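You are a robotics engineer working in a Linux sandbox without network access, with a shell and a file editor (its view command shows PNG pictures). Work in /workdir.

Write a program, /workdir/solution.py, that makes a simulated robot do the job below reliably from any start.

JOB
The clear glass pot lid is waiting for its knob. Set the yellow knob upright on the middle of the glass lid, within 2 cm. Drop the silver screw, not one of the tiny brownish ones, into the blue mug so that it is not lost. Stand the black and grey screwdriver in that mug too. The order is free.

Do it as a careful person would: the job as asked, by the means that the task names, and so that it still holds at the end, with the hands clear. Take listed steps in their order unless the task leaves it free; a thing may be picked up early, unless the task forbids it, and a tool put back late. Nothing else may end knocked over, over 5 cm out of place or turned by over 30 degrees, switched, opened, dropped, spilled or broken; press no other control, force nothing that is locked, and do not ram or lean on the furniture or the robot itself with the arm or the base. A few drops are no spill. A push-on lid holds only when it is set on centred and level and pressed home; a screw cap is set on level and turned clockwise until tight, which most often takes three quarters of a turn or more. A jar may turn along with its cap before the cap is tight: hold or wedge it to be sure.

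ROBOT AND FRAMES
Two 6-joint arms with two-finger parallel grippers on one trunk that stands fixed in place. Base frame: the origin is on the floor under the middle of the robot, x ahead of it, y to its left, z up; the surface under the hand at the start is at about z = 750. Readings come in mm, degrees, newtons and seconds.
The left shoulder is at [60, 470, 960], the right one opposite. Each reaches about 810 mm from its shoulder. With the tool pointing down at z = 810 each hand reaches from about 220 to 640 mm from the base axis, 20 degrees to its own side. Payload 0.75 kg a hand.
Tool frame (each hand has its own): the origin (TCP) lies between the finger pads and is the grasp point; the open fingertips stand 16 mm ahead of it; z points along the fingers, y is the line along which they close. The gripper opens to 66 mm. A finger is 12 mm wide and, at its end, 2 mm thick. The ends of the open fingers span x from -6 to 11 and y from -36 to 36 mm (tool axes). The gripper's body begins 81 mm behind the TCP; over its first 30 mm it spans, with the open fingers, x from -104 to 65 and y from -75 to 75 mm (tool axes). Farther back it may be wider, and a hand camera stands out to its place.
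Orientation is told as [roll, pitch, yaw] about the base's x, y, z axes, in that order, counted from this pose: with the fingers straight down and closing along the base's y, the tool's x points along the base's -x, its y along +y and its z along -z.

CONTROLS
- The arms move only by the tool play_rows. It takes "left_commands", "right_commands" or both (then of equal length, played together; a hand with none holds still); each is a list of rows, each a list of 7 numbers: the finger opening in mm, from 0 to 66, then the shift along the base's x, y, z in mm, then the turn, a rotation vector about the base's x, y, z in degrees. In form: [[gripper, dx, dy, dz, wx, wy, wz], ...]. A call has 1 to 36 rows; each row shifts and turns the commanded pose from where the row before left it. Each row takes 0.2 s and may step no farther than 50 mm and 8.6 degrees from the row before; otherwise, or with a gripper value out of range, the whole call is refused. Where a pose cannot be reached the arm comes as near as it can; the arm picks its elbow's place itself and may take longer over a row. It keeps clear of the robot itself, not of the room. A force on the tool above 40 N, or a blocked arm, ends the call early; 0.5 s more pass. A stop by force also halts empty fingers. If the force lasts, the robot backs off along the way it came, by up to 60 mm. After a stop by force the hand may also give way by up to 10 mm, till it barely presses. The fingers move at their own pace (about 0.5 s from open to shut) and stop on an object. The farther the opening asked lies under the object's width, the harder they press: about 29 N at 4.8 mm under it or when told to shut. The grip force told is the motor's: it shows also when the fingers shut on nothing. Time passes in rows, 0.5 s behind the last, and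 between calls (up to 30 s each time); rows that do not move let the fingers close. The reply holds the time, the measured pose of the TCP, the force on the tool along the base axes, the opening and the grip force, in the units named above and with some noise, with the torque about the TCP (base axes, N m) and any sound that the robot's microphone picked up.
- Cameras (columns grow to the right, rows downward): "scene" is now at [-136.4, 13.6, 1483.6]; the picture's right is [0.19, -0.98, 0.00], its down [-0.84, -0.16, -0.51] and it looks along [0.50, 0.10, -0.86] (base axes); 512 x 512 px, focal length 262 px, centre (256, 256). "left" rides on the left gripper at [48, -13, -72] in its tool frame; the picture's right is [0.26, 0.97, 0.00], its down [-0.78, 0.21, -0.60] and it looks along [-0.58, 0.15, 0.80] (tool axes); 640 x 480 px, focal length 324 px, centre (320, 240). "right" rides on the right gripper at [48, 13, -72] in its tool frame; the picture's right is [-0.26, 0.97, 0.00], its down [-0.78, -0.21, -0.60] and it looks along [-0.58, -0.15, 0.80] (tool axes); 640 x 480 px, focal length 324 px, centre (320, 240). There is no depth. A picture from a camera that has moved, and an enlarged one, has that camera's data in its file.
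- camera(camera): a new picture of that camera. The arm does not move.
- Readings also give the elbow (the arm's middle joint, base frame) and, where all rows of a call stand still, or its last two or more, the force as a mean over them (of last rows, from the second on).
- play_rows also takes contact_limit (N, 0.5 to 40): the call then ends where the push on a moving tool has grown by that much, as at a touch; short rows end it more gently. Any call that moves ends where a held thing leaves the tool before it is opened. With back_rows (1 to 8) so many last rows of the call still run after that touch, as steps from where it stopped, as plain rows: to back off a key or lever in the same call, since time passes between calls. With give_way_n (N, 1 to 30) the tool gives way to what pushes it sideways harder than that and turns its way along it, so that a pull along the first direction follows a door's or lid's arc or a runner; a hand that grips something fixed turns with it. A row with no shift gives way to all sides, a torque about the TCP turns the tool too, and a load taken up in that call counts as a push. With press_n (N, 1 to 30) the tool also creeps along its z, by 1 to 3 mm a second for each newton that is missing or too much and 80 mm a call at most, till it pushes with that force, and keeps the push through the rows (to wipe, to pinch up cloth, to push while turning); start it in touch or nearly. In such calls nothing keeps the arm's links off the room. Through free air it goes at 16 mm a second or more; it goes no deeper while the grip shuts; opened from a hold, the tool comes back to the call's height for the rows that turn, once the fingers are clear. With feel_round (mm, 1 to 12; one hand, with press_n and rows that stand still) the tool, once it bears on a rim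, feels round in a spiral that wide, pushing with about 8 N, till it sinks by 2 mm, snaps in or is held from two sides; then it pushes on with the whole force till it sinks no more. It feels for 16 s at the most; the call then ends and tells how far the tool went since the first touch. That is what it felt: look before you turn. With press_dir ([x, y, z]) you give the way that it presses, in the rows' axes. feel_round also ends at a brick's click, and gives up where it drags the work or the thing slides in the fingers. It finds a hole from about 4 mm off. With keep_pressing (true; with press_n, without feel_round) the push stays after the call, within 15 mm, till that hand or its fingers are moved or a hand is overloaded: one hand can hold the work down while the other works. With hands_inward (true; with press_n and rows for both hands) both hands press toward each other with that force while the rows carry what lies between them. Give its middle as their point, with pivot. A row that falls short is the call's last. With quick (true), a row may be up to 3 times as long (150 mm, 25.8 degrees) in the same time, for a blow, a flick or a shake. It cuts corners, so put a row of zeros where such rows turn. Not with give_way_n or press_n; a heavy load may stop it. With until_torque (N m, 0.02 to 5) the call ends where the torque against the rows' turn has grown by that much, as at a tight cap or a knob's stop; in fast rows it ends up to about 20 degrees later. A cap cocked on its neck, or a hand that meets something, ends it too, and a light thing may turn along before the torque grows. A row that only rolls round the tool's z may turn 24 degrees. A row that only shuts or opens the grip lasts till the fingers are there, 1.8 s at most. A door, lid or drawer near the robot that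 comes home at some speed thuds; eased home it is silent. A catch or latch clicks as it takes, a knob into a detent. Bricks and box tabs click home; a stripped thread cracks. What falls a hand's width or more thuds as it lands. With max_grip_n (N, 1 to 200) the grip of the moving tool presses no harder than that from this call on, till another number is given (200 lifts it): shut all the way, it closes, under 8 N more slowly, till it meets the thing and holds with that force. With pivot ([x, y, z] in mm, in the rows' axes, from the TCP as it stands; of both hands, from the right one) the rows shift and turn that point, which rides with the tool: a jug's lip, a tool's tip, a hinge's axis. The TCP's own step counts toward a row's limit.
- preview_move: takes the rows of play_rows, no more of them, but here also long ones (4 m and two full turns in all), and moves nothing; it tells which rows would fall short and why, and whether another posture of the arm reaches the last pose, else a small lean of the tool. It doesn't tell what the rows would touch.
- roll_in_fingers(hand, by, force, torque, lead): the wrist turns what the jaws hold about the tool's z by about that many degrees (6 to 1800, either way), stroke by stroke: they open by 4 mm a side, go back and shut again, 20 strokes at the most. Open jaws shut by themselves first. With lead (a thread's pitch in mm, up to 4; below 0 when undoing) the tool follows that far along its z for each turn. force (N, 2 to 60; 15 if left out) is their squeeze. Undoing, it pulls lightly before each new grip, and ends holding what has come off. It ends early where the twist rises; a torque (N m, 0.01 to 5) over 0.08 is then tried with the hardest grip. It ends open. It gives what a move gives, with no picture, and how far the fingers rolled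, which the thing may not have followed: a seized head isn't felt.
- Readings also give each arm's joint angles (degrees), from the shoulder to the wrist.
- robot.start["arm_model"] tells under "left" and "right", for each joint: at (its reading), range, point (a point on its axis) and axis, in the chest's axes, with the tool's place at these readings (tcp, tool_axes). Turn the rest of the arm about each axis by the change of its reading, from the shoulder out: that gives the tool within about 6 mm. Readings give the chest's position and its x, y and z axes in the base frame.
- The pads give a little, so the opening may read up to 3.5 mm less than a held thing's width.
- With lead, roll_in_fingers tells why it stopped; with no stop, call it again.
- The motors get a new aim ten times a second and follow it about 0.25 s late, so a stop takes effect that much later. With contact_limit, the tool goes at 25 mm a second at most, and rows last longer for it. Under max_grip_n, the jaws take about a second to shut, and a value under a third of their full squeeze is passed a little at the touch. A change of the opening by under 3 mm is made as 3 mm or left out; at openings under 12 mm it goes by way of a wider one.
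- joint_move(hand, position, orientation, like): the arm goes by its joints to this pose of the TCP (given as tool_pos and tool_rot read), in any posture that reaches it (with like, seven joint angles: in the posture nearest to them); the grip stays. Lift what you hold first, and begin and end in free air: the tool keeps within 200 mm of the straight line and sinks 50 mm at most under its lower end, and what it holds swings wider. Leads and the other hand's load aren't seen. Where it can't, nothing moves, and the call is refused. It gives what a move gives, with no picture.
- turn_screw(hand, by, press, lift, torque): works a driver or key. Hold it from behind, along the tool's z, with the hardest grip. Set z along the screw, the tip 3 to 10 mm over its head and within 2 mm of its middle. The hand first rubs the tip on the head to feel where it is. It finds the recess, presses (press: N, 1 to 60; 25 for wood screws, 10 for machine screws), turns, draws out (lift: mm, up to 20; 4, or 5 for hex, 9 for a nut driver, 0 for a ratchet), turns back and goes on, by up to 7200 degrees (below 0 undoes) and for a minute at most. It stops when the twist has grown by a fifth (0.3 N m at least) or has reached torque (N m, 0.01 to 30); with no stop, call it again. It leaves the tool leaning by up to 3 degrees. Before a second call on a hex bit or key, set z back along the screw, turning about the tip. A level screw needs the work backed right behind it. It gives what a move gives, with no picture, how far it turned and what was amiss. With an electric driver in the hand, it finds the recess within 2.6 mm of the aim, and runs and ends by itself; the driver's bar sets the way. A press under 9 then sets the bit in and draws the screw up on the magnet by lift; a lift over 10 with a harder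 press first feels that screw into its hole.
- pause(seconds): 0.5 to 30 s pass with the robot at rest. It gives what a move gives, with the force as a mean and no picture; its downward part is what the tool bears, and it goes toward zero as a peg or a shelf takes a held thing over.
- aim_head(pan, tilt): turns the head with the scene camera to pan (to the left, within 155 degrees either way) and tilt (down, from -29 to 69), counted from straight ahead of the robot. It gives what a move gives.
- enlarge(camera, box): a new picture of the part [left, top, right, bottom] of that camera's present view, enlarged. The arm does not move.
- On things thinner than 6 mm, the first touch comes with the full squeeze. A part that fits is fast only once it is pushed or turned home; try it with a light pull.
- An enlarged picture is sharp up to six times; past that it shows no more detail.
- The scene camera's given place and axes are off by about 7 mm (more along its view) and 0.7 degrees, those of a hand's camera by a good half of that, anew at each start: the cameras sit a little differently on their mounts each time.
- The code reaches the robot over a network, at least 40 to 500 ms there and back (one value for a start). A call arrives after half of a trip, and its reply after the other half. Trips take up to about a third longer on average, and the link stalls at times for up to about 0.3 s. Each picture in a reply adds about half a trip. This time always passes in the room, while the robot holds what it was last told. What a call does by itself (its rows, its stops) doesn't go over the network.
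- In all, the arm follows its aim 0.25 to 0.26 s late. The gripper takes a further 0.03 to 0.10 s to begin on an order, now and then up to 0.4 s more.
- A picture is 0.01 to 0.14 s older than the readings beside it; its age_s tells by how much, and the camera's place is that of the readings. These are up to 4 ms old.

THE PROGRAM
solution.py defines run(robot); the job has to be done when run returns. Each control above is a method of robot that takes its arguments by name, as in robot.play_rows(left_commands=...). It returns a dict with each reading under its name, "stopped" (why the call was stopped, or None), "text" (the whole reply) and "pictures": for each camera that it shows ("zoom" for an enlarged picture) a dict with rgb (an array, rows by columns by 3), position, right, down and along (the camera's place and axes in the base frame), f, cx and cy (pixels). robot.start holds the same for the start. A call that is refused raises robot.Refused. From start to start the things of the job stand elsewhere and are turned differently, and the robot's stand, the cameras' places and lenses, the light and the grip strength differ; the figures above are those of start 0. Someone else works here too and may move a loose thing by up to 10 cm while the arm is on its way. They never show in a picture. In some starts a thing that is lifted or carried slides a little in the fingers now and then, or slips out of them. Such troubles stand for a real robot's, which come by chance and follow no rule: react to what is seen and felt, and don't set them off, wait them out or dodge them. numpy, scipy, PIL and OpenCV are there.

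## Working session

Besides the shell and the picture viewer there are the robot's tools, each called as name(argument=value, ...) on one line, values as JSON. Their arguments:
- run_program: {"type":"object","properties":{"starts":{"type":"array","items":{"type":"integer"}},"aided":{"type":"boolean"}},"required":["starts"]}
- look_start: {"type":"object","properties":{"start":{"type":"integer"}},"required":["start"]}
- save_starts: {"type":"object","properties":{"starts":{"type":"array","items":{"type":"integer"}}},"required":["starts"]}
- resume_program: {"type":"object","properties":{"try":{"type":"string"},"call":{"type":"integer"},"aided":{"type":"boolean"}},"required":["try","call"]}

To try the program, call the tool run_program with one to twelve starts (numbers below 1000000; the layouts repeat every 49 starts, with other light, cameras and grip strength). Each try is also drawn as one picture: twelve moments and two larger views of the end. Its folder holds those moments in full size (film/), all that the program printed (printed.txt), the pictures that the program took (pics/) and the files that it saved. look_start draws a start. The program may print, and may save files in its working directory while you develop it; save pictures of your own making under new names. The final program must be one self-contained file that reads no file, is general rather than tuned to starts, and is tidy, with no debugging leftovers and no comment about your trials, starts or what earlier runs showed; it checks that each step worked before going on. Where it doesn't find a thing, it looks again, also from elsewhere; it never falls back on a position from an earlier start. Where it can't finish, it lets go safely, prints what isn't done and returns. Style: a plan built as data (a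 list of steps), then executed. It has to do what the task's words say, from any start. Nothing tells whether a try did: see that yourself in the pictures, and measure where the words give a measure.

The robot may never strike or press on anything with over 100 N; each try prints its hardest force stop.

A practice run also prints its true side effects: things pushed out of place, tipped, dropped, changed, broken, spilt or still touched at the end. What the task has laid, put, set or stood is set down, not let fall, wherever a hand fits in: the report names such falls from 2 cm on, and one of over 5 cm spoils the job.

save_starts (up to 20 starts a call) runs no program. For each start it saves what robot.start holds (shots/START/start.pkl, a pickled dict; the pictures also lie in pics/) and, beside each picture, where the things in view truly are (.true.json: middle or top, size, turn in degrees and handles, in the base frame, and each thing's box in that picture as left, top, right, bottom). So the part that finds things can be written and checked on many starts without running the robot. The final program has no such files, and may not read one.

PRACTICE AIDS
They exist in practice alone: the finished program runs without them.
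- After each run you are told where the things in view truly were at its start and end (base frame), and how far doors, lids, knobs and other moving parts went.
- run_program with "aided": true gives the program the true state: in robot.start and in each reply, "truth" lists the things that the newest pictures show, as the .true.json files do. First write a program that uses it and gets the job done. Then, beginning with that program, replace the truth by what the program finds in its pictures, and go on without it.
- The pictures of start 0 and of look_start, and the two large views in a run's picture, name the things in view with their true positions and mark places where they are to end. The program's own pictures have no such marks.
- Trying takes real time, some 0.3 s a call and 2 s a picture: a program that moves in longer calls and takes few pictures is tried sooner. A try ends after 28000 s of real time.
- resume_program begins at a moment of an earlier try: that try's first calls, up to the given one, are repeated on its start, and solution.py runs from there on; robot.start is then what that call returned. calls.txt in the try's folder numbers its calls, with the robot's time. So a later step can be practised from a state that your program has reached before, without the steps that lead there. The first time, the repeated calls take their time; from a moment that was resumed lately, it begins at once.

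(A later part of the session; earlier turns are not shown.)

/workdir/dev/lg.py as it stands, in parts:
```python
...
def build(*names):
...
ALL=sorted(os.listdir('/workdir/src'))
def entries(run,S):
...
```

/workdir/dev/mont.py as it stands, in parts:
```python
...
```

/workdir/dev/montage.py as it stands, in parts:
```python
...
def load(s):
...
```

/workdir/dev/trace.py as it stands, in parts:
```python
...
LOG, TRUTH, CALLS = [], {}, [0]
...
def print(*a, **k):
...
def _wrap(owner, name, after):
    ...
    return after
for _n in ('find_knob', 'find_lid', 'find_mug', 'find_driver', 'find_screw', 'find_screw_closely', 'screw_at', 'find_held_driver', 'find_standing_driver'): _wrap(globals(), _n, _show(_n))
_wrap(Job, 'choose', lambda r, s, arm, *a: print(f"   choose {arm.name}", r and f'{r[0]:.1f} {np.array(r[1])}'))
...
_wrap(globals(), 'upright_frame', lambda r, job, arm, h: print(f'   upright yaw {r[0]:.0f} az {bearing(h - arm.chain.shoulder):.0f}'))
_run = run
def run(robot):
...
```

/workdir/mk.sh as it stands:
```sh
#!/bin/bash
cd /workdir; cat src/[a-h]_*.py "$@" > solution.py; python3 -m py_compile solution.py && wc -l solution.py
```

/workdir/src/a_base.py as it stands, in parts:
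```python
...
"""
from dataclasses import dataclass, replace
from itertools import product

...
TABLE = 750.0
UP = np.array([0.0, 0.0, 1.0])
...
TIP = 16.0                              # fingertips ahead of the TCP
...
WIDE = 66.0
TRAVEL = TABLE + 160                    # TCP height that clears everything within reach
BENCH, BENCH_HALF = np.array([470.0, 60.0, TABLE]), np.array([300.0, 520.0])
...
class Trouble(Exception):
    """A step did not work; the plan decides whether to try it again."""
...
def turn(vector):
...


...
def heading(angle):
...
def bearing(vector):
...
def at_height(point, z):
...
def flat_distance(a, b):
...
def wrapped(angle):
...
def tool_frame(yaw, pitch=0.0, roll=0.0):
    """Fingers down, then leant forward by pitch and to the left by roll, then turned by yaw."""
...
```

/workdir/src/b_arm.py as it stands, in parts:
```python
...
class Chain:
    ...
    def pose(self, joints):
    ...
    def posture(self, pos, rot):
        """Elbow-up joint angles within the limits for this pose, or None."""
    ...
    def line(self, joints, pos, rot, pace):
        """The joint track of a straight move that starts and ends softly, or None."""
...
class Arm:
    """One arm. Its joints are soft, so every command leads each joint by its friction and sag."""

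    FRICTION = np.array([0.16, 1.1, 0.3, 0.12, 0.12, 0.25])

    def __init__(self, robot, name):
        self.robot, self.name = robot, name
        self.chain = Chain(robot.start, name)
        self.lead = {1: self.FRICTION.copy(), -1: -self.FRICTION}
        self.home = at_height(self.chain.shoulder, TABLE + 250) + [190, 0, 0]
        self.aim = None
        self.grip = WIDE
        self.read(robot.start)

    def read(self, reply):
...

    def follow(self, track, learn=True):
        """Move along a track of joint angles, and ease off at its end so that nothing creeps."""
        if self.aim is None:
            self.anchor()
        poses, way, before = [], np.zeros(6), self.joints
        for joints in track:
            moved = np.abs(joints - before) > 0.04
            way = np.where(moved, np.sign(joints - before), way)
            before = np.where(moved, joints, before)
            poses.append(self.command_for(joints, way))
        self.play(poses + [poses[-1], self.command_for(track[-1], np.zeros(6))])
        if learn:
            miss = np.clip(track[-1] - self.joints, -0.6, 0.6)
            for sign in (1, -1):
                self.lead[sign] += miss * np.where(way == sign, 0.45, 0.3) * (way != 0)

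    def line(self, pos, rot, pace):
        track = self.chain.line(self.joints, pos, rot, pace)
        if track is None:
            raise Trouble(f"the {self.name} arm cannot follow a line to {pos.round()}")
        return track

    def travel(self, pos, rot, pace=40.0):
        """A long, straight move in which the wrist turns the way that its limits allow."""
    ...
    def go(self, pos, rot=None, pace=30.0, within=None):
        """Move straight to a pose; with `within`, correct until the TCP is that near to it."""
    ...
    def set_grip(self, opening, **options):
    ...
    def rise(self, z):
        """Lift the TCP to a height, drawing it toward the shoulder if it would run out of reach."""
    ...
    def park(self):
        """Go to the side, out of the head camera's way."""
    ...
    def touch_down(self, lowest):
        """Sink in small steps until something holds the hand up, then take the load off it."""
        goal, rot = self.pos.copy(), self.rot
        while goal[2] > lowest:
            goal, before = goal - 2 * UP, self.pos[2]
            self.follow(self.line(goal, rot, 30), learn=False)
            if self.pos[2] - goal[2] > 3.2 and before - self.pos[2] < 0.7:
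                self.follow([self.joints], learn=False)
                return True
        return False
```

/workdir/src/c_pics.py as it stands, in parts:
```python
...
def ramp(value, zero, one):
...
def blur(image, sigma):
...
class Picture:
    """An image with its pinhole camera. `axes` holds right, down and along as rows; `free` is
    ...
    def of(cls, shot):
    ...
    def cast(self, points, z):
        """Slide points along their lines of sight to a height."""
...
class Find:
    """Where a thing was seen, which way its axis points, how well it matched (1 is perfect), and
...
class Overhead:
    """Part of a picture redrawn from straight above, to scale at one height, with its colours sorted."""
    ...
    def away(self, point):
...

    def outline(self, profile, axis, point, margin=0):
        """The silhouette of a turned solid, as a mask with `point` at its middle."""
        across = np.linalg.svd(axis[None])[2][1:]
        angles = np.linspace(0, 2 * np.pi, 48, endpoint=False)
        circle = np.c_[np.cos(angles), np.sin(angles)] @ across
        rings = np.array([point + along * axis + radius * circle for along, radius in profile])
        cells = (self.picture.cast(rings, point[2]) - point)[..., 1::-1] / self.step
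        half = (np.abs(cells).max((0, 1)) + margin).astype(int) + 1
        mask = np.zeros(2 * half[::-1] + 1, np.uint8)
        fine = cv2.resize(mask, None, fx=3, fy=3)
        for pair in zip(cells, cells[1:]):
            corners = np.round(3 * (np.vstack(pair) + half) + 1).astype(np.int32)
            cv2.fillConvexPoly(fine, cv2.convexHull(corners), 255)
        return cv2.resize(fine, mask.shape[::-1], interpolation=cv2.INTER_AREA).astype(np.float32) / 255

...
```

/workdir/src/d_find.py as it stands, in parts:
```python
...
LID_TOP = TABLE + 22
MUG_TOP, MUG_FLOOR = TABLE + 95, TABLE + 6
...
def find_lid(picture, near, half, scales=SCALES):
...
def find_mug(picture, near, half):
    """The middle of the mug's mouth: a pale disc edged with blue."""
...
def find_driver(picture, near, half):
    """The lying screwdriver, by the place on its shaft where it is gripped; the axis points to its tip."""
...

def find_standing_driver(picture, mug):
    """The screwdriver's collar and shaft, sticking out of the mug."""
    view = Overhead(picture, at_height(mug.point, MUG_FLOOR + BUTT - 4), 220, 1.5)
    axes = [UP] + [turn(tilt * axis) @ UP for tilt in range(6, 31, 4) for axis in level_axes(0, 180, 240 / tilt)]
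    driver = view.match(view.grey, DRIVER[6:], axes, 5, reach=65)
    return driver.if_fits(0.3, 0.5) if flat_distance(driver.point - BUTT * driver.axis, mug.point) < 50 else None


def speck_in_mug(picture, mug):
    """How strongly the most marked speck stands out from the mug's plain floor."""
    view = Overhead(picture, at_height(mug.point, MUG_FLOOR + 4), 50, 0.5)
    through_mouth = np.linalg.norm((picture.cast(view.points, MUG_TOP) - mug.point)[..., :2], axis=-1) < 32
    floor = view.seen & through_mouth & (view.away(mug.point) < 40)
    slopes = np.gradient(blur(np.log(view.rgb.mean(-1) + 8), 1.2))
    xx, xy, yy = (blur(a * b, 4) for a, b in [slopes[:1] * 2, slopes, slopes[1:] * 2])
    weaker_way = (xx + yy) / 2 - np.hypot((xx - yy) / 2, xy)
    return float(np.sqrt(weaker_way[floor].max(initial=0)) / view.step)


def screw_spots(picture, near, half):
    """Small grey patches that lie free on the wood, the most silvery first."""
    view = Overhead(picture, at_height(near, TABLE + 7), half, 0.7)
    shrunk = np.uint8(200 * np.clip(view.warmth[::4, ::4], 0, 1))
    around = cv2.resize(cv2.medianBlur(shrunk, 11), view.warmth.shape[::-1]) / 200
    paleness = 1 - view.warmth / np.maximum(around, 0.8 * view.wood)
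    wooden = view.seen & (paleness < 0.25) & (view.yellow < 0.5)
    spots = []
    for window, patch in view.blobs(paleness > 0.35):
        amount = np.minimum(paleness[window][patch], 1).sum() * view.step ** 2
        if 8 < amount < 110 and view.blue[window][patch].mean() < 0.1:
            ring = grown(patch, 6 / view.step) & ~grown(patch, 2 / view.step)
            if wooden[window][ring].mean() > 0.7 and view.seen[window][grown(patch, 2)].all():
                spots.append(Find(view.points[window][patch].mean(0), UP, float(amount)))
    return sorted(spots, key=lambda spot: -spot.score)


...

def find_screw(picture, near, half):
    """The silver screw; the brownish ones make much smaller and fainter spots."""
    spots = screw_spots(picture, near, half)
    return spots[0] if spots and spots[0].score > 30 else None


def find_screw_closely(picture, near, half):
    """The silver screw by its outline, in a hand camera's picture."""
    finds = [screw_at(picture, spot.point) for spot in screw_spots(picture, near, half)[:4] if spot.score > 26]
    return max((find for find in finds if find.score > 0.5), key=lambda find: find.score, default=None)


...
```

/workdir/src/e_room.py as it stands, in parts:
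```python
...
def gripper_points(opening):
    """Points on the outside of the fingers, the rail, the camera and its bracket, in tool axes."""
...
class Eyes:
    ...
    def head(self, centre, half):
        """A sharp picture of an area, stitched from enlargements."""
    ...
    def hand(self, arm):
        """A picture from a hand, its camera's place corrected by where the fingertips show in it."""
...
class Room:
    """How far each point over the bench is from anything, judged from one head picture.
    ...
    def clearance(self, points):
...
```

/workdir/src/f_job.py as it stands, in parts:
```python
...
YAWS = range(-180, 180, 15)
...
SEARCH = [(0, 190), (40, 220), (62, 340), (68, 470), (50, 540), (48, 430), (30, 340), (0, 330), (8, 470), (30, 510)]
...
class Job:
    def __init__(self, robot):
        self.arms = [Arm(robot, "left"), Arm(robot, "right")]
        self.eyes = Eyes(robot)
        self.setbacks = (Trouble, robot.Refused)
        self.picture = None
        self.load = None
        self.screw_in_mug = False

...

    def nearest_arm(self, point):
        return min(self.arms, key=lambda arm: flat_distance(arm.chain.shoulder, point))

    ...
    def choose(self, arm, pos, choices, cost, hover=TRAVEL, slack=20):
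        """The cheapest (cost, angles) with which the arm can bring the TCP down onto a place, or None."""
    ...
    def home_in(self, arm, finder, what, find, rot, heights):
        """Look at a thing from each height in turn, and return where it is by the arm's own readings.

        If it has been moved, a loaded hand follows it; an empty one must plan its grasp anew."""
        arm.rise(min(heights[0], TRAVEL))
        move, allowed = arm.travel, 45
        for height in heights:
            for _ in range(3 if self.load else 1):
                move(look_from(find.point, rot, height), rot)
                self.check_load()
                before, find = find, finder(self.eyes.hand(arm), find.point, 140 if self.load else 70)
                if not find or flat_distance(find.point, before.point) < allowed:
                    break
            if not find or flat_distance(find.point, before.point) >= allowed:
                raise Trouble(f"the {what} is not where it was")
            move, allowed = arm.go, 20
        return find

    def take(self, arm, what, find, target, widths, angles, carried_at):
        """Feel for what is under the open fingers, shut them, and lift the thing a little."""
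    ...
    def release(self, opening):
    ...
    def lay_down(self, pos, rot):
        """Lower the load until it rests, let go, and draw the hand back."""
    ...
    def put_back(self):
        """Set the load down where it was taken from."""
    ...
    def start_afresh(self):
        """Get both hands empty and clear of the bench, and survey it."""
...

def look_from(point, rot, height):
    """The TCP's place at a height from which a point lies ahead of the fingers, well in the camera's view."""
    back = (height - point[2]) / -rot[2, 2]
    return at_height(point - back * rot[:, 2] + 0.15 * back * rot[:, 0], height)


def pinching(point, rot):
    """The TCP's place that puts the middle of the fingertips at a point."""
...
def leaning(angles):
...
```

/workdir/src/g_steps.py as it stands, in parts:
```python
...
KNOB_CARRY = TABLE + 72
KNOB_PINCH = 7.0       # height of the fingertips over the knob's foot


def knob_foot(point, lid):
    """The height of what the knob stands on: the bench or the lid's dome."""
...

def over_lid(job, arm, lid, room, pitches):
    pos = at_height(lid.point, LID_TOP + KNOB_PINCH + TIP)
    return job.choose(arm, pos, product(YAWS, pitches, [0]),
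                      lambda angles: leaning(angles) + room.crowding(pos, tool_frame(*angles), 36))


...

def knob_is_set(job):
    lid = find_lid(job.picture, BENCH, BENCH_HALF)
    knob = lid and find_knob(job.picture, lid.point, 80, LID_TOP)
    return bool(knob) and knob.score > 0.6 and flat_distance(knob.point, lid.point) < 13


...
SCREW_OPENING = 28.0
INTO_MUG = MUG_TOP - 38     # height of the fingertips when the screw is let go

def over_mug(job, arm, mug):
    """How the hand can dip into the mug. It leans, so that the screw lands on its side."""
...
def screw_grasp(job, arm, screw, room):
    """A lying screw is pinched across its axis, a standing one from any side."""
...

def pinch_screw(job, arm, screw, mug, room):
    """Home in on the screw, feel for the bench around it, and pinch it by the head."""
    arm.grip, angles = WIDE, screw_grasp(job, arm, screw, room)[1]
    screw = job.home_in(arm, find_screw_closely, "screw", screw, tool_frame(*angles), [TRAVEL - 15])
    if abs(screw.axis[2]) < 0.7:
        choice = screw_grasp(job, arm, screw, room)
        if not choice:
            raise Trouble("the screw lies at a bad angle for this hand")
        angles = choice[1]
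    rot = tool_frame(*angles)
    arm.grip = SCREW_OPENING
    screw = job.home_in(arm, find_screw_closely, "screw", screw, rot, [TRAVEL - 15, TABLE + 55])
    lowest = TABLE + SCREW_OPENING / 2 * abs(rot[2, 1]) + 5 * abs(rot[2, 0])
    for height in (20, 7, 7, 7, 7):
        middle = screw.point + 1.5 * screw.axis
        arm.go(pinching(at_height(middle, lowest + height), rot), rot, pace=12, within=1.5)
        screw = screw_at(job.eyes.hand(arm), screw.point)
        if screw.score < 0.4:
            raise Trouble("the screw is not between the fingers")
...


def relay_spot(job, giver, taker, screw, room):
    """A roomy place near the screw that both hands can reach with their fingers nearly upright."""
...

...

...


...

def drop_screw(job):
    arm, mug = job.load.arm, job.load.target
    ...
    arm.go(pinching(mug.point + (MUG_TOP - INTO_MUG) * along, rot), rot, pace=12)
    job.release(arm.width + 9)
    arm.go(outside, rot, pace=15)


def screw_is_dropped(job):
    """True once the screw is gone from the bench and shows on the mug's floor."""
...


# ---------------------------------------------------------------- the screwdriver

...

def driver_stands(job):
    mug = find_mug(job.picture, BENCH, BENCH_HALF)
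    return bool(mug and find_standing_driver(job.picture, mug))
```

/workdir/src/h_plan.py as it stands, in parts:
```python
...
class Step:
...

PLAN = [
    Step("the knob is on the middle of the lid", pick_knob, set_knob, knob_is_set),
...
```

View /workdir/view/a.png

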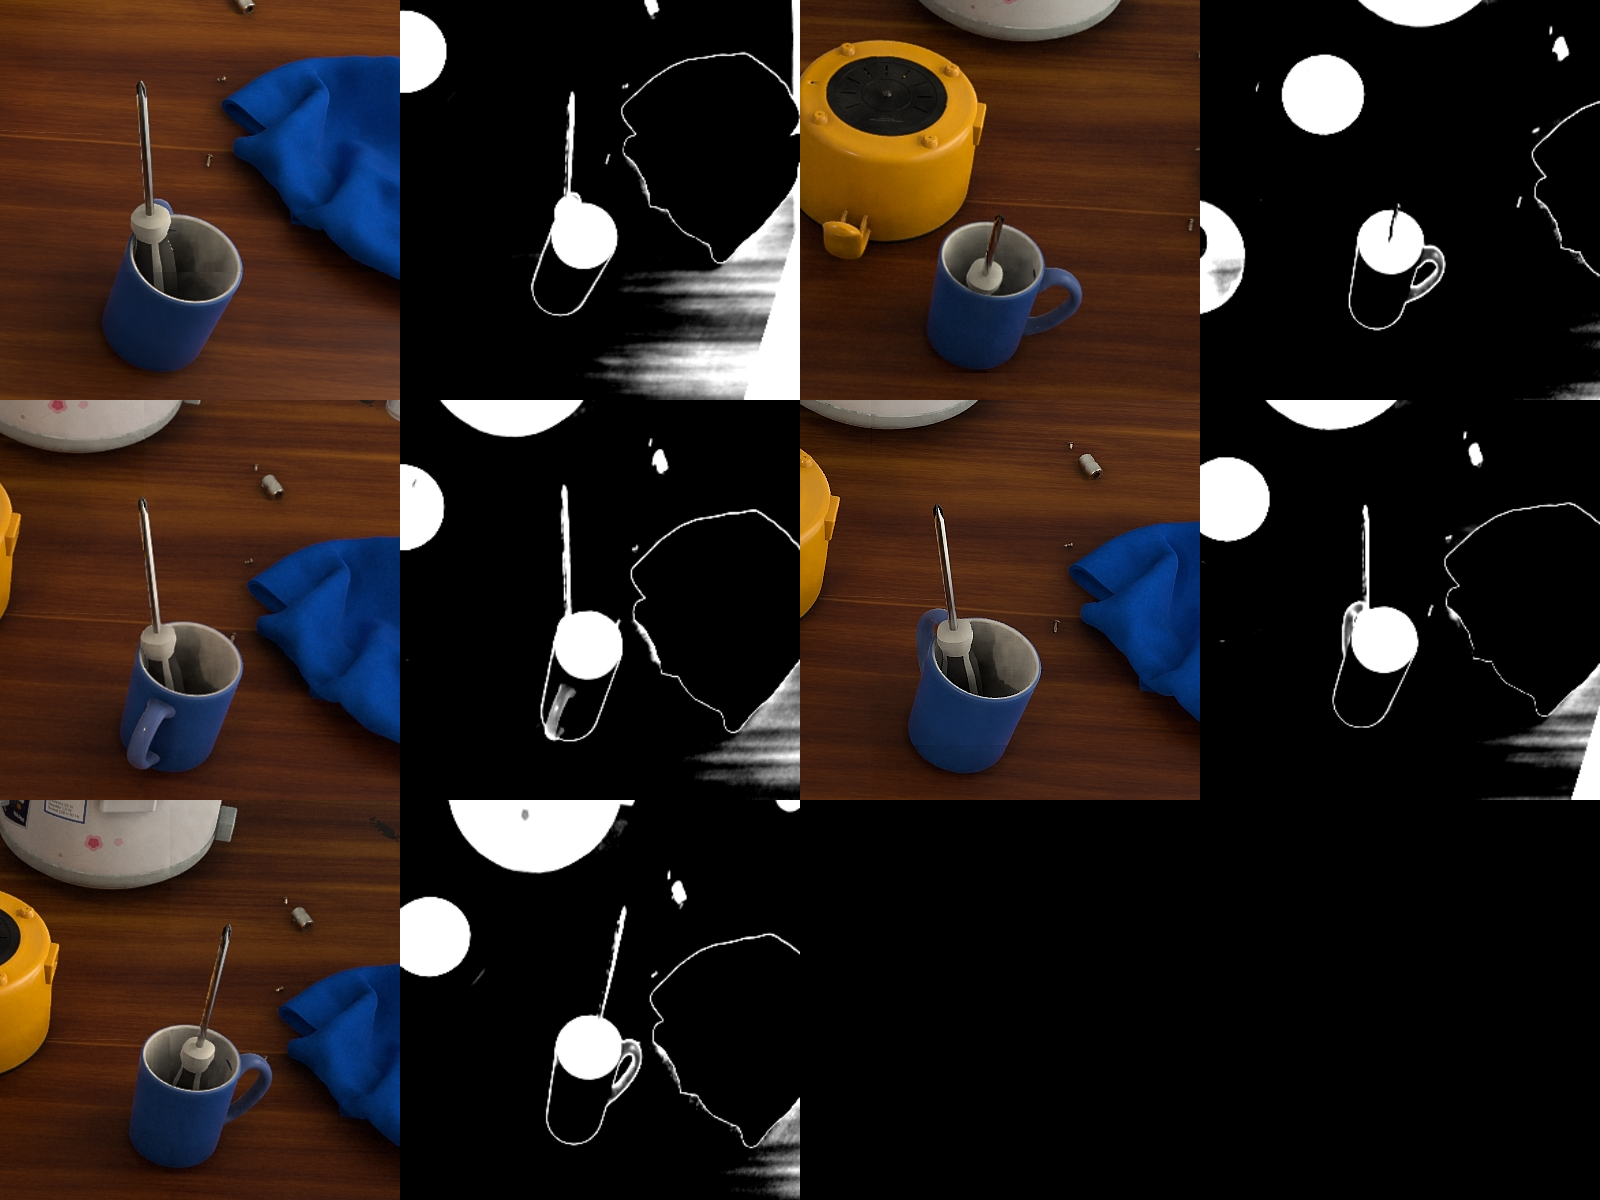

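```bash
cd /workdir && cat > /tmp/t.py <<'E'
import sys; sys.path.insert(0,'/workdir/dev')
from lg import *
S=build(*ALL)
np.set_printoptions(precision=2,suppress=True)
def meas(P,mug):
    view=S.Overhead(P,mug.point,50,0.5)
    m=view.seen&(view.away(mug.point)<31)
    slopes = np.gradient(S.blur(np.log(view.rgb.mean(-1) + 8), 1.2))
    xx, xy, yy = (S.blur(a * b, 4) for a, b in [slopes[:1] * 2, slopes, slopes[1:] * 2])
    weak = (xx + yy) / 2 - np.hypot((xx - yy) / 2, xy)
    return np.array([np.sqrt(weak[m].max())/0.5, np.sqrt((xx+yy)[m].mean())/0.5, np.sqrt(weak[m].mean())/0.5])*10
for run in ['015_start0','016_start20','016_start8','016_start14','016_start17']:
    es=[e for e in entries(run,S) if not e[3] and e[2].rgb.shape[1]>1000]
    for call,who,P,A,T in es[:1]+es[-2:]:
        mug=S.find_mug(P,S.BENCH,S.BENCH_HALF)
        print(run,call,meas(P,mug),T['cross-head screwdriver']['centre'])
E
python3 /tmp/t.py; sed -n 1,12p dev/ev1.py
```

```text
015_start0 12 [0.56 0.36 0.12] [300.0, -102.0, 762.0]
015_start0 152 [1.5  1.25 0.31] [386.0, -192.0, 880.0]
015_start0 162 [1.48 1.25 0.31] [386.0, -192.0, 880.0]
016_start20 12 [0.67 0.38 0.12] [350.0, -152.0, 762.0]
016_start20 196 [1.66 1.32 0.31] [431.0, -130.0, 866.0]
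016_start20 213 [1.69 1.32 0.31] [431.0, -130.0, 866.0]
016_start8 12 [0.28 0.29 0.08] [350.0, -52.0, 762.0]
016_start8 139 [0.27 0.29 0.08] [350.0, -52.0, 762.0]
016_start8 196 [1.56 1.12 0.25] [495.0, -146.0, 867.0]
016_start14 12 [0.54 0.47 0.13] [300.0, -102.0, 762.0]
016_start14 156 [0.55 0.46 0.13] [300.0, -102.0, 762.0]
016_start14 200 [2.19 1.39 0.35] [439.0, -169.0, 867.0]
016_start17 12 [0.59 0.37 0.12] [400.0, -52.0, 762.0]
016_start17 107 [0.58 0.37 0.12] [400.0, -52.0, 762.0]
016_start17 169 [1.8  1.24 0.38] [548.0, -154.0, 869.0]
import sys,time; sys.path.insert(0,'/workdir/dev')
from lg import *
S=build('a_base.py','b_arm.py','c_pics.py','d_find.py')
np.set_printoptions(precision=1,suppress=True,linewidth=220)
def pic(P,A):
    P=S.Picture(**P)
    if A is None: P.free=P.on_plane(np.array([0,0,835.]),S.UP)[...,0]>178
    else:
        _,pos,rot,w=A; q=(P.on_plane(pos+16*rot[:,2],rot[:,2])-pos)@rot; side=np.abs(q[...,1])-w/2
        P.free=(side<-5)&(w>20)|(q[...,0]>13-.2*np.maximum(side,0))
    return P
def show(name,f,t,extra=''):
```

```bash
cd /workdir && python3 - <<'E'
import re
def sub(path, old, new):
    s=open(path).read(); assert s.count(old)==1,(path,old,s.count(old)); open(path,'w').write(s.replace(old,new))
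def between(path, a, b, new):
    s=open(path).read(); i=s.index(a); j=s.index(b,i) if b else len(s); open(path,'w').write(s[:i]+new+s[j:])

# ---- arm
between('src/b_arm.py','''        if learn:
            miss''','    def line(self, pos, rot, pace):','''        if not free:
            return
        if np.linalg.norm(self.chain.pose(track[-1])[0] - self.pos) > self.BLOCKED:
            self.follow([self.joints], free=False)
            raise Trouble(f"something is in the {self.name} arm's way")
        miss = np.clip(track[-1] - self.joints, -0.6, 0.6) * (way != 0)
        for sign, lead in self.lead.items():
            lead += miss * np.where(way == sign, 0.45, 0.3)
            np.clip(lead, sign * self.FRICTION - 1.2, sign * self.FRICTION + 1.2, out=lead)

''')
sub('src/b_arm.py','''    def follow(self, track, learn=True):
        """Move along a track of joint angles, and ease off at its end so that nothing creeps."""''','''    def follow(self, track, free=True):
        """Move along a track of joint angles, and ease off at its end so that nothing creeps.

        A move through free air must arrive, and what it misses by refines the leads."""''')
s=open('src/b_arm.py').read().replace('learn=False','free=False').replace('''0.12, 0.12, 0.25])
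''','''0.12, 0.12, 0.25])
    BLOCKED = 18.0
''');open('src/b_arm.py','w').write(s)

# ---- finders
between('src/d_find.py','def find_standing_driver','def screw_spots','''def speck_in_mug(picture, mug):
    """How strongly the most marked speck stands out from the mug's plain floor."""
    view = Overhead(picture, at_height(mug.point, MUG_FLOOR + 4), 50, 0.5)
    through_mouth = np.linalg.norm((picture.cast(view.points, MUG_TOP) - mug.point)[..., :2], axis=-1) < 32
    floor = view.seen & through_mouth & (view.away(mug.point) < 40)
    slopes = view.slopes()
    xx, xy, yy = (blur(a * b, 4) for a, b in [slopes[:1] * 2, slopes, slopes[1:] * 2])
    weaker_way = (xx + yy) / 2 - np.hypot((xx - yy) / 2, xy)
    return float(np.sqrt(weaker_way[floor].max(initial=0)))


def detail_in_mouth(picture, mug):
    """How much light and dark show in the mug's mouth: little if it is empty, much with a handle in it."""
    view = Overhead(picture, mug.point, 50, 0.5)
    return float(np.sqrt(np.mean(np.hypot(*view.slopes())[view.away(mug.point) < 31] ** 2)))


''')
sub('src/c_pics.py','''    def outline(self''','''    def slopes(self):
        """The relative change of brightness per mm, along x and along y."""
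        return np.gradient(blur(np.log(self.rgb.mean(-1) + 8), 1.2), self.step)

    def outline(self''')
between('src/d_find.py','def find_screw(picture','def find_screw_closely','''def find_screw(picture, near, half, doubted=()):
    """The silver screw, not at one of the doubted places; the brownish ones make much fainter spots."""
    spots = (spot for spot in screw_spots(picture, near, half) if spot.score > 30)
    return next((spot for spot in spots if all(flat_distance(spot.point, place) > 12 for place in doubted)), None)


''')

# ---- job
between('src/f_job.py','        self.screw_in_mug = False','    def nearest_arm','''        self.doubted_spots = []
        self.screw_let_go = False

    def survey(self):
        for arm in self.arms:
            arm.park()
        self.picture = self.eyes.head(BENCH, BENCH_HALF)

    def sweep(self, arm, height):
        """Pictures of the bench from a hand, one after another, each with the middle of what it shows."""
        for angle, reach in SEARCH:
            yaw, arm.grip = -angle * np.sign(arm.chain.shoulder[1]), WIDE
            spot = at_height(arm.chain.shoulder + reach * heading(yaw), TABLE + height)
            arm.rise(spot[2])
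            arm.travel(spot, tool_frame(yaw, 0 if reach < 450 else 15))
            yield self.eyes.hand(arm), spot + 80 * heading(yaw)

    def calibrate(self, arm):
        """Let a hand's camera see its fingertips against the wood."""
        sweep = self.sweep(arm, 250)
        while len(self.eyes.mount_errors[arm.name]) < 2 and next(sweep, None):
            pass

    def locate(self, finder, what, closely=None):
        """Find a thing in the last survey; failing that, search the bench with the hands' cameras.

        A small thing has a finder of its own for that, and is sought from lower down."""
        find = finder(self.picture, BENCH, BENCH_HALF)
        for arm in self.arms:
            if not find:
                views = self.sweep(arm, 165 if closely else 270)
                find = next(filter(None, ((closely or finder)(*view, 200) for view in views)), None)
                arm.park()
        if not find:
            raise Trouble(f"the {what} is nowhere to be seen")
        return find

''')
sub('src/f_job.py','''        arm.rise(min(heights[0], TRAVEL))
''','''        self.calibrate(arm)
        arm.rise(min(heights[0], TRAVEL))
''')

# ---- knob
between('src/g_steps.py','def over_lid','def knob_is_set','''def over_lid(job, arm, lid, room, pitches, held_pitch=0):
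    """How the hand can come down on the lid, leaning as nearly as it did when it took the knob."""
    pos = at_height(lid.point, LID_TOP + KNOB_PINCH + TIP)
    return job.choose(arm, pos, product(YAWS, pitches, [0]),
                      lambda a: ((a[1] - held_pitch) / 3) ** 2 + room.crowding(pos, tool_frame(*a), 36))


def opening_for(knob, angles):
    """The fingers may close askew to the ridge, which then turns between them but needs more room."""
    return 30 + abs(wrapped(2 * (angles[0] - bearing(knob.axis)))) / 8


def knob_grasp(job, arm, knob, room, lid_pitch):
    """A hold on the ridge that clears what is around, with about the lean that the lid needs."""
    point = knob.point + (KNOB_PINCH - 3) * UP

    def cost(angles):
        rot, opening = tool_frame(*angles), opening_for(knob, angles)
        mismatch = max(lid_pitch - angles[1], 0) / 3
        crowding = room.crowding(pinching(point, rot), rot, opening + 6)
        return leaning(angles) + ((opening - 30) / 4) ** 2 + mismatch ** 2 + crowding

    yaws = [bearing(knob.axis) + turned + off for turned in (0, 180) for off in range(-45, 46, 15)]
    choices = product(yaws, range(lid_pitch - KNOB_TILT, lid_pitch + 21, 5), [-10, 0, 10])
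    choice = job.choose(arm, point + TIP * UP, choices, cost)
    if not choice:
        raise Trouble("the knob is out of reach")
    return choice[1]


def pick_knob(job):
    lid, knob = job.locate(find_lid, "lid"), job.locate(find_knob, "knob")
    foot = knob_foot(job.picture.cast(knob.point, LID_TOP - 5), lid)
    knob.point = job.picture.cast(knob.point, foot + 3)
    room = job.room((knob.point, 45), (lid.point, 90))
    arm = job.nearest_arm(lid.point)
    setting = over_lid(job, arm, lid, room, range(0, 36, 5))
    if not setting:
        raise Trouble("the lid is out of reach")
    finder, lid_pitch = partial(find_knob, foot=foot), setting[1][1]
    arm.grip = WIDE
    knob = job.home_in(arm, finder, "knob", knob, tool_frame(*knob_grasp(job, arm, knob, room, lid_pitch)), [TRAVEL])
    angles = knob_grasp(job, arm, knob, room, lid_pitch)
    rot = tool_frame(*angles)
    knob = job.home_in(arm, finder, "knob", knob, rot, [foot + 120, foot + 62])
    arm.grip = opening_for(knob, angles)
    pos = pinching(at_height(knob.point, foot + KNOB_PINCH + 15 * abs(rot[2, 1])), rot)
    arm.go(pos + 22 * UP, rot, within=2)
    arm.go(pos + 7 * UP, rot, pace=10, within=2)
    job.take(arm, "knob", replace(knob, point=at_height(knob.point, foot)), lid, (6, 22), angles, KNOB_CARRY)


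def set_knob(job):
    arm, lid, pitch = job.load.arm, job.load.target, job.load.angles[1]
    pitches = range(pitch - KNOB_TILT, pitch + KNOB_TILT + 1, 5)
    setting = over_lid(job, arm, lid, job.room((lid.point, 90)), pitches, pitch)
    if not setting:
        raise Trouble("the lid needs another hold on the knob")
    rot = tool_frame(*setting[1])
    back = 20 * heading(setting[1][0])

    def finder(picture, near, half):
        find = find_lid(picture, near + back, half + 30, (1.0, 1.02))
        return find and replace(find, point=find.point - back)

    lid = job.home_in(arm, finder, "lid", replace(lid, point=lid.point - back), rot, [KNOB_CARRY + 4] * 2)
    job.lay_down(at_height(lid.point + back, LID_TOP) - rot @ job.load.offset, rot)


''')
sub('src/g_steps.py','''KNOB_PINCH = 7.0       # height of the fingertips over the knob's foot
''','''KNOB_PINCH = 7.0       # height of the fingertips over the knob's foot
KNOB_TILT = 10         # how far from level the knob may be as it is set down
''')
sub('src/a_base.py','from itertools import product','from functools import partial\nfrom itertools import product')
E
cat > dev/fake.py <<'E'
import sys; sys.path.insert(0,'/workdir/dev')
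from lg import *
S=build(*ALL)
np.set_printoptions(precision=1,suppress=True,linewidth=200)
class R: Refused=RuntimeError
def fake(start=0):
    r=R(); r.start=pickle.load(open(f'/workdir/shots/{start}/start.pkl','rb'))
    job=S.Job.__new__(S.Job); job.arms=[S.Arm(r,'left'),S.Arm(r,'right')]
    P=S.Picture.of(r.start['pictures']['scene']); P.rgb=np.zeros_like(P.rgb)+np.uint8([120,60,30]); P.free=np.ones(P.rgb.shape[:2],bool)
    job.picture=P; return job
E
cat > /tmp/t.py <<'E'
import sys,time; sys.path.insert(0,'/workdir/dev')
from fake import *
job=fake(); room=S.Room(job.picture); arm=job.arms[0]
print(arm.chain.low,arm.chain.high)
for k in [(217,359),(205,300),(230,403),(308,375),(290,470),(474,378)]:
  for lp in (0,15):
    out=[]
    for b in range(0,180,30):
        knob=S.Find(np.array([*k,753.]),S.heading(b),1)
        try:
            a=S.knob_grasp(job,arm,knob,room,lp); rot=S.tool_frame(*a); pos=S.pinching(knob.point+4*S.UP,rot)
            gap=room.clearance(pos+S.gripper_points(S.opening_for(knob,a))@rot.T).min()
            out.append(f'{b}:({S.wrapped(a[0]):.0f},{a[1]},{a[2]}) g{gap:.0f}')
        except S.Trouble as e: out.append(f'{b}:NONE')
    print(k,lp,' '.join(out))
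E
time python3 /tmp/t.py
```

```text
[-171. -100.   30. -171. -101. -171.] [171.  66. 174. 171. 122. 171.]
(217, 359) 0 0:(-180,5,0) g24 30:(-165,10,0) g22 60:(-135,20,-10) g20 90:(-135,20,-10) g18 120:(135,20,10) g20 150:(-180,5,0) g24
(217, 359) 15 0:(-180,15,0) g36 30:(-165,15,0) g28 60:(-135,20,-10) g20 90:(-135,25,-10) g24 120:(135,20,10) g20 150:(-180,15,0) g36
(205, 300) 0 0:(-180,10,0) g24 30:(-180,10,0) g24 60:(-165,15,-10) g20 90:(-135,20,-10) g8 120:(165,20,0) g20 150:(-180,10,0) g24
(205, 300) 15 0:(-180,15,0) g24 30:(-180,15,0) g24 60:(-165,15,-10) g20 90:(-135,35,-10) g12 120:(165,20,0) g20 150:(-180,15,0) g24
(230, 403) 0 0:(-180,5,0) g24 30:(-150,10,0) g20 60:(-120,10,-10) g20 90:(-90,0,-10) g20 120:(120,10,10) g20 150:(150,5,10) g24
(230, 403) 15 0:(-165,15,0) g36 30:(-150,15,0) g27 60:(-120,15,-10) g24 90:(-105,15,-10) g20 120:(120,15,10) g24 150:(150,15,10) g36
(308, 375) 0 0:(0,0,0) g68 30:(30,0,0) g60 60:(60,0,0) g58 90:(-90,0,0) g62 120:(-60,0,0) g58 150:(-30,0,0) g60
(308, 375) 15 0:(15,15,0) g43 30:(30,15,0) g44 60:(60,15,0) g45 90:(-90,15,0) g61 120:(-60,15,0) g45 150:(-30,15,-10) g52
(290, 470) 0 0:(0,0,0) g52 30:(30,0,0) g44 60:(60,0,0) g39 90:(90,0,0) g43 120:(-60,0,0) g39 150:(-30,0,0) g44
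(290, 470) 15 0:(-15,15,-10) g32 30:(45,15,0) g29 60:(60,15,0) g25 90:(90,15,0) g41 120:(-60,15,0) g25 150:(-45,15,0) g29
(474, 378) 0 0:(0,0,0) g236 30:(30,0,0) g228 60:(60,0,0) g221 90:(-90,0,0) g225 120:(-60,0,0) g221 150:(-30,0,0) g228
(474, 378) 15 0:(0,15,0) g206 30:(30,15,0) g202 60:(60,15,0) g207 90:(-90,15,0) g224 120:(-60,15,0) g207 150:(-30,15,0) g202
real	0m2.227s
user	0m2.281s
sys	0m0.144s
```

```bash
cd /workdir && cat > dev/ed.py <<'E'
def sub(path, old, new):
    path='/workdir/src/'+path; s=open(path).read(); assert s.count(old)==1,(path,old,s.count(old)); open(path,'w').write(s.replace(old,new))
def between(path, a, b, new):
    path='/workdir/src/'+path; s=open(path).read(); i=s.index(a); j=s.index(b,i) if b else len(s); open(path,'w').write(s[:i]+new+s[j:])
E
python3 - <<'E'
import sys; sys.path.insert(0,'/workdir/dev')
from ed import *
sub('f_job.py','''        self.calibrate(arm)
        arm.rise(min''','''        arm.rise(min''')
between('f_job.py','    def survey(self):','    def sweep','''    def survey(self):
        for arm in self.arms:
            arm.park()
        for arm in self.arms:
            self.calibrate(arm)
        self.picture = self.eyes.head(BENCH, BENCH_HALF)

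''')
between('f_job.py','    def calibrate','    def locate','''    def calibrate(self, arm):
        """Let a hand's camera see its fingertips against the wood, unless it has already."""
        views = self.sweep(arm, 270)
        while len(self.eyes.mount_errors[arm.name]) < 2 and next(views, None):
            pass
        arm.park()

''')
between('g_steps.py','def pinch_screw','    if abs(screw.axis[2]) < 0.7:\n        choice','''def pinch_screw(job, arm, screw, mug, room):
    """Home in on the screw, feel for the bench around it, and pinch it by the head."""
    arm.grip, angles = WIDE, screw_grasp(job, arm, screw, room)[1]
    job.doubted_spots.append(screw.point)
    screw = job.home_in(arm, find_screw_closely, "screw", screw, tool_frame(*angles), [TRAVEL - 15])
    job.doubted_spots.pop()
''')
between('g_steps.py','def relay_spot','def drop_screw','''def relay_spot(giver, taker, screw, room):
    """A roomy place near the screw, with a clear way there, that both hands reach with upright fingers."""
    def cost(spot):
        beside, above = room.clearance(spot + np.array([[0, 0, -TIP], [0, 0, 70]]))
        on_the_way = room.clearance(np.linspace(*(at_height(end, RELAY_CARRY) for end in (screw.point, spot)), 12))
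        crowding = 4 * ramp(beside, 55, 15) ** 2 + 2 * ramp(above, 120, 50) ** 2 + ramp(on_the_way, 60, 20).sum()
        stretch = sum(ramp(flat_distance(spot, arm.chain.shoulder), limit, limit + 40) ** 2
                      for arm, limit in ((giver, 570), (taker, 535)))
        return crowding + 2 * stretch + flat_distance(spot, screw.point) / 600

    return min((np.array([x, y, TABLE + TIP]) for x in range(240, 460, 20) for y in range(-100, 101, 20)), key=cost)


def relay_screw(job, giver, taker, screw, room):
    """Lay the screw down where the other hand can take it."""
    spot = relay_spot(giver, taker, screw, room)
    setting = job.choose(giver, spot, product(YAWS, [0, 8, 16], [0]),
                         lambda a: leaning(a) + room.crowding(spot, tool_frame(*a), 30), slack=0)
    if not setting:
        raise Trouble("there is no place to pass the screw on")
    rot = tool_frame(*setting[1])
    giver.rise(RELAY_CARRY)
    giver.travel(at_height(spot, RELAY_CARRY), rot)
    job.lay_down(spot + 2 * UP, rot)
    job.survey()


def pick_screw(job):
    """Take the screw with a hand that reaches the mug; the other hand brings it nearer if need be."""
    for _ in range(3):
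        mug = job.locate(find_mug, "mug")
        screw = job.locate(partial(find_screw, doubted=job.doubted_spots), "silver screw", find_screw_closely)
        room = job.room((screw.point, 14))
        grasps = {arm: screw_grasp(job, arm, screw, room) for arm in job.arms}
        takers = [arm for arm in job.arms if over_mug(job, arm, mug)]
        if not takers:
            raise Trouble("the mug is out of reach")
        if not any(grasps.values()):
            job.doubted_spots.append(screw.point)
            raise Trouble("the screw is out of reach")
        arm = min((arm for arm in job.arms if grasps[arm]), key=lambda arm: grasps[arm][0] + 25 * (arm not in takers))
        pinch_screw(job, arm, screw, mug, room)
        if arm in takers:
            return
        relay_screw(job, arm, takers[0], screw, room)
    raise Trouble("the screw could not be brought within reach of the mug")


''')
sub('g_steps.py','''INTO_MUG = MUG''','''RELAY_CARRY = TABLE + 70
INTO_MUG = MUG''')
sub('g_steps.py','''    job.release(arm.width + 9)
''','''    job.release(arm.width + 9)
    job.screw_let_go = True
''')
between('g_steps.py','def screw_is_dropped','# ---------------------------------------------------------------- the screwdriver','''def views_into(job, mug):
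    """Pictures of the mug's floor from a hand, from one side after another, each with the mug as it shows there."""
    arm = job.nearest_arm(mug.point)
    arm.grip, azimuth = WIDE, bearing(mug.point - arm.chain.shoulder)
    for yaw in azimuth + np.array([0, 70, -70, 140, -140]):
        frames = [turn(lean * heading(azimuth - 90)) @ tool_frame(yaw) for lean in range(0, 31, 10)]
        poses = [(at_height(mug.point - rot @ [22, 0, -72], MUG_TOP + 45), rot) for rot in frames]
        pose = next((pose for pose in poses if arm.chain.posture(*pose) is not None), None)
        if pose:
            arm.travel(*pose)
            picture = job.eyes.hand(arm)
            if seen := find_mug(picture, mug.point, 100):
                mug = seen
                yield picture, mug


def screw_is_in_mug(job):
    """Look into the mug, unless the screw was not let go there and still shows on the bench."""
    let_go, job.screw_let_go = job.screw_let_go, False
    if not let_go and find_screw(job.picture, BENCH, BENCH_HALF, job.doubted_spots):
        return False
    shows = any(speck_in_mug(*view) > 0.09 for view in views_into(job, job.locate(find_mug, "mug")))
    job.survey()
    return shows


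''')
between('g_steps.py','def driver_stands',None,'''def driver_stands(job):
    """The screwdriver is gone from the bench, and its handle fills the mug's mouth."""
    mug = find_mug(job.picture, BENCH, BENCH_HALF)
    return bool(mug) and detail_in_mouth(job.picture, mug) > 0.075 and not find_driver(job.picture, BENCH, BENCH_HALF)
''')
between('h_plan.py','PLAN = [',None,'''KNOB_STEP = Step("the knob stands on the middle of the lid", pick_knob, set_knob, knob_is_set)
PLAN = [
    KNOB_STEP,
    Step("the silver screw is in the mug", pick_screw, drop_screw, screw_is_in_mug),
    Step("the screwdriver stands in the mug", pick_driver, stand_driver, driver_stands),
]
ATTEMPTS = 6


def carry_out(job, step):
    """Try a step until a fresh survey shows that it is done."""
    for _ in range(ATTEMPTS):
        with job.allowing_setbacks():
            step.pick(job)
            step.place(job)
        job.start_afresh()
        with job.allowing_setbacks():
            if step.is_done(job):
                return True
    return False


def run(robot):
    job = Job(robot)
    job.start_afresh()
    done = {step.goal: carry_out(job, step) for step in PLAN}
    if not knob_is_set(job):
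        done[KNOB_STEP.goal] = carry_out(job, KNOB_STEP)
    for goal, reached in done.items():
        print(("Done: " if reached else "NOT done: ") + goal)
''')
sub('f_job.py','''        self.setbacks = (Trouble, robot.Refused)
''','''        self.refusal = robot.Refused
''')
sub('f_job.py','''    def survey(self):''','''    @contextmanager
    def allowing_setbacks(self):
        try:
            yield
        except (Trouble, self.refusal) as setback:
            print(f"Setback: {setback}.")

    def survey(self):''')
between('f_job.py','''            try:
                if self.load''','def look_from','''            with self.allowing_setbacks():
                if self.load:
                    self.put_back()
                for arm in self.arms:
                    if arm.grip == 0:
                        arm.set_grip(min(arm.width + 14, WIDE))
                return self.survey()


''')
sub('a_base.py','from dataclasses','from contextlib import contextmanager\nfrom dataclasses')
s=open('/workdir/dev/trace.py').read()
s=s.replace(", 'find_standing_driver'","")
s=s.replace("_run = run","""_wrap(globals(), 'speck_in_mug', lambda r, *a: print(f'   [{CALLS[0]}] speck {r:.3f}'))
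_wrap(globals(), 'detail_in_mouth', lambda r, *a: print(f'   [{CALLS[0]}] detail {r:.3f}'))
_wrap(Job, 'calibrate', lambda r, s, arm: CALLS[0] < 30 and print(f'   [{CALLS[0]}] mount {arm.name}', np.array(s.eyes.mount_errors[arm.name]).tolist() and np.array(s.eyes.mount_errors[arm.name]).ravel()))
_follow = Arm.follow
def _f(self, track, free=True):
    try: _follow(self, track, free)
    finally:
        m = self.chain.pose(track[-1])[0] - self.pos
        if free and np.linalg.norm(m) > 7: print(f'      [{CALLS[0]}] MISS {self.name} {m} at {self.pos} lead {self.lead[1]} {self.lead[-1]}')
Arm.follow = _f
_run = run""")
open('/workdir/dev/trace.py','w').write(s)
E
python3 --version; ./mk.sh dev/trace.py
```

```text
Python 3.13.15
1274 solution.py
```

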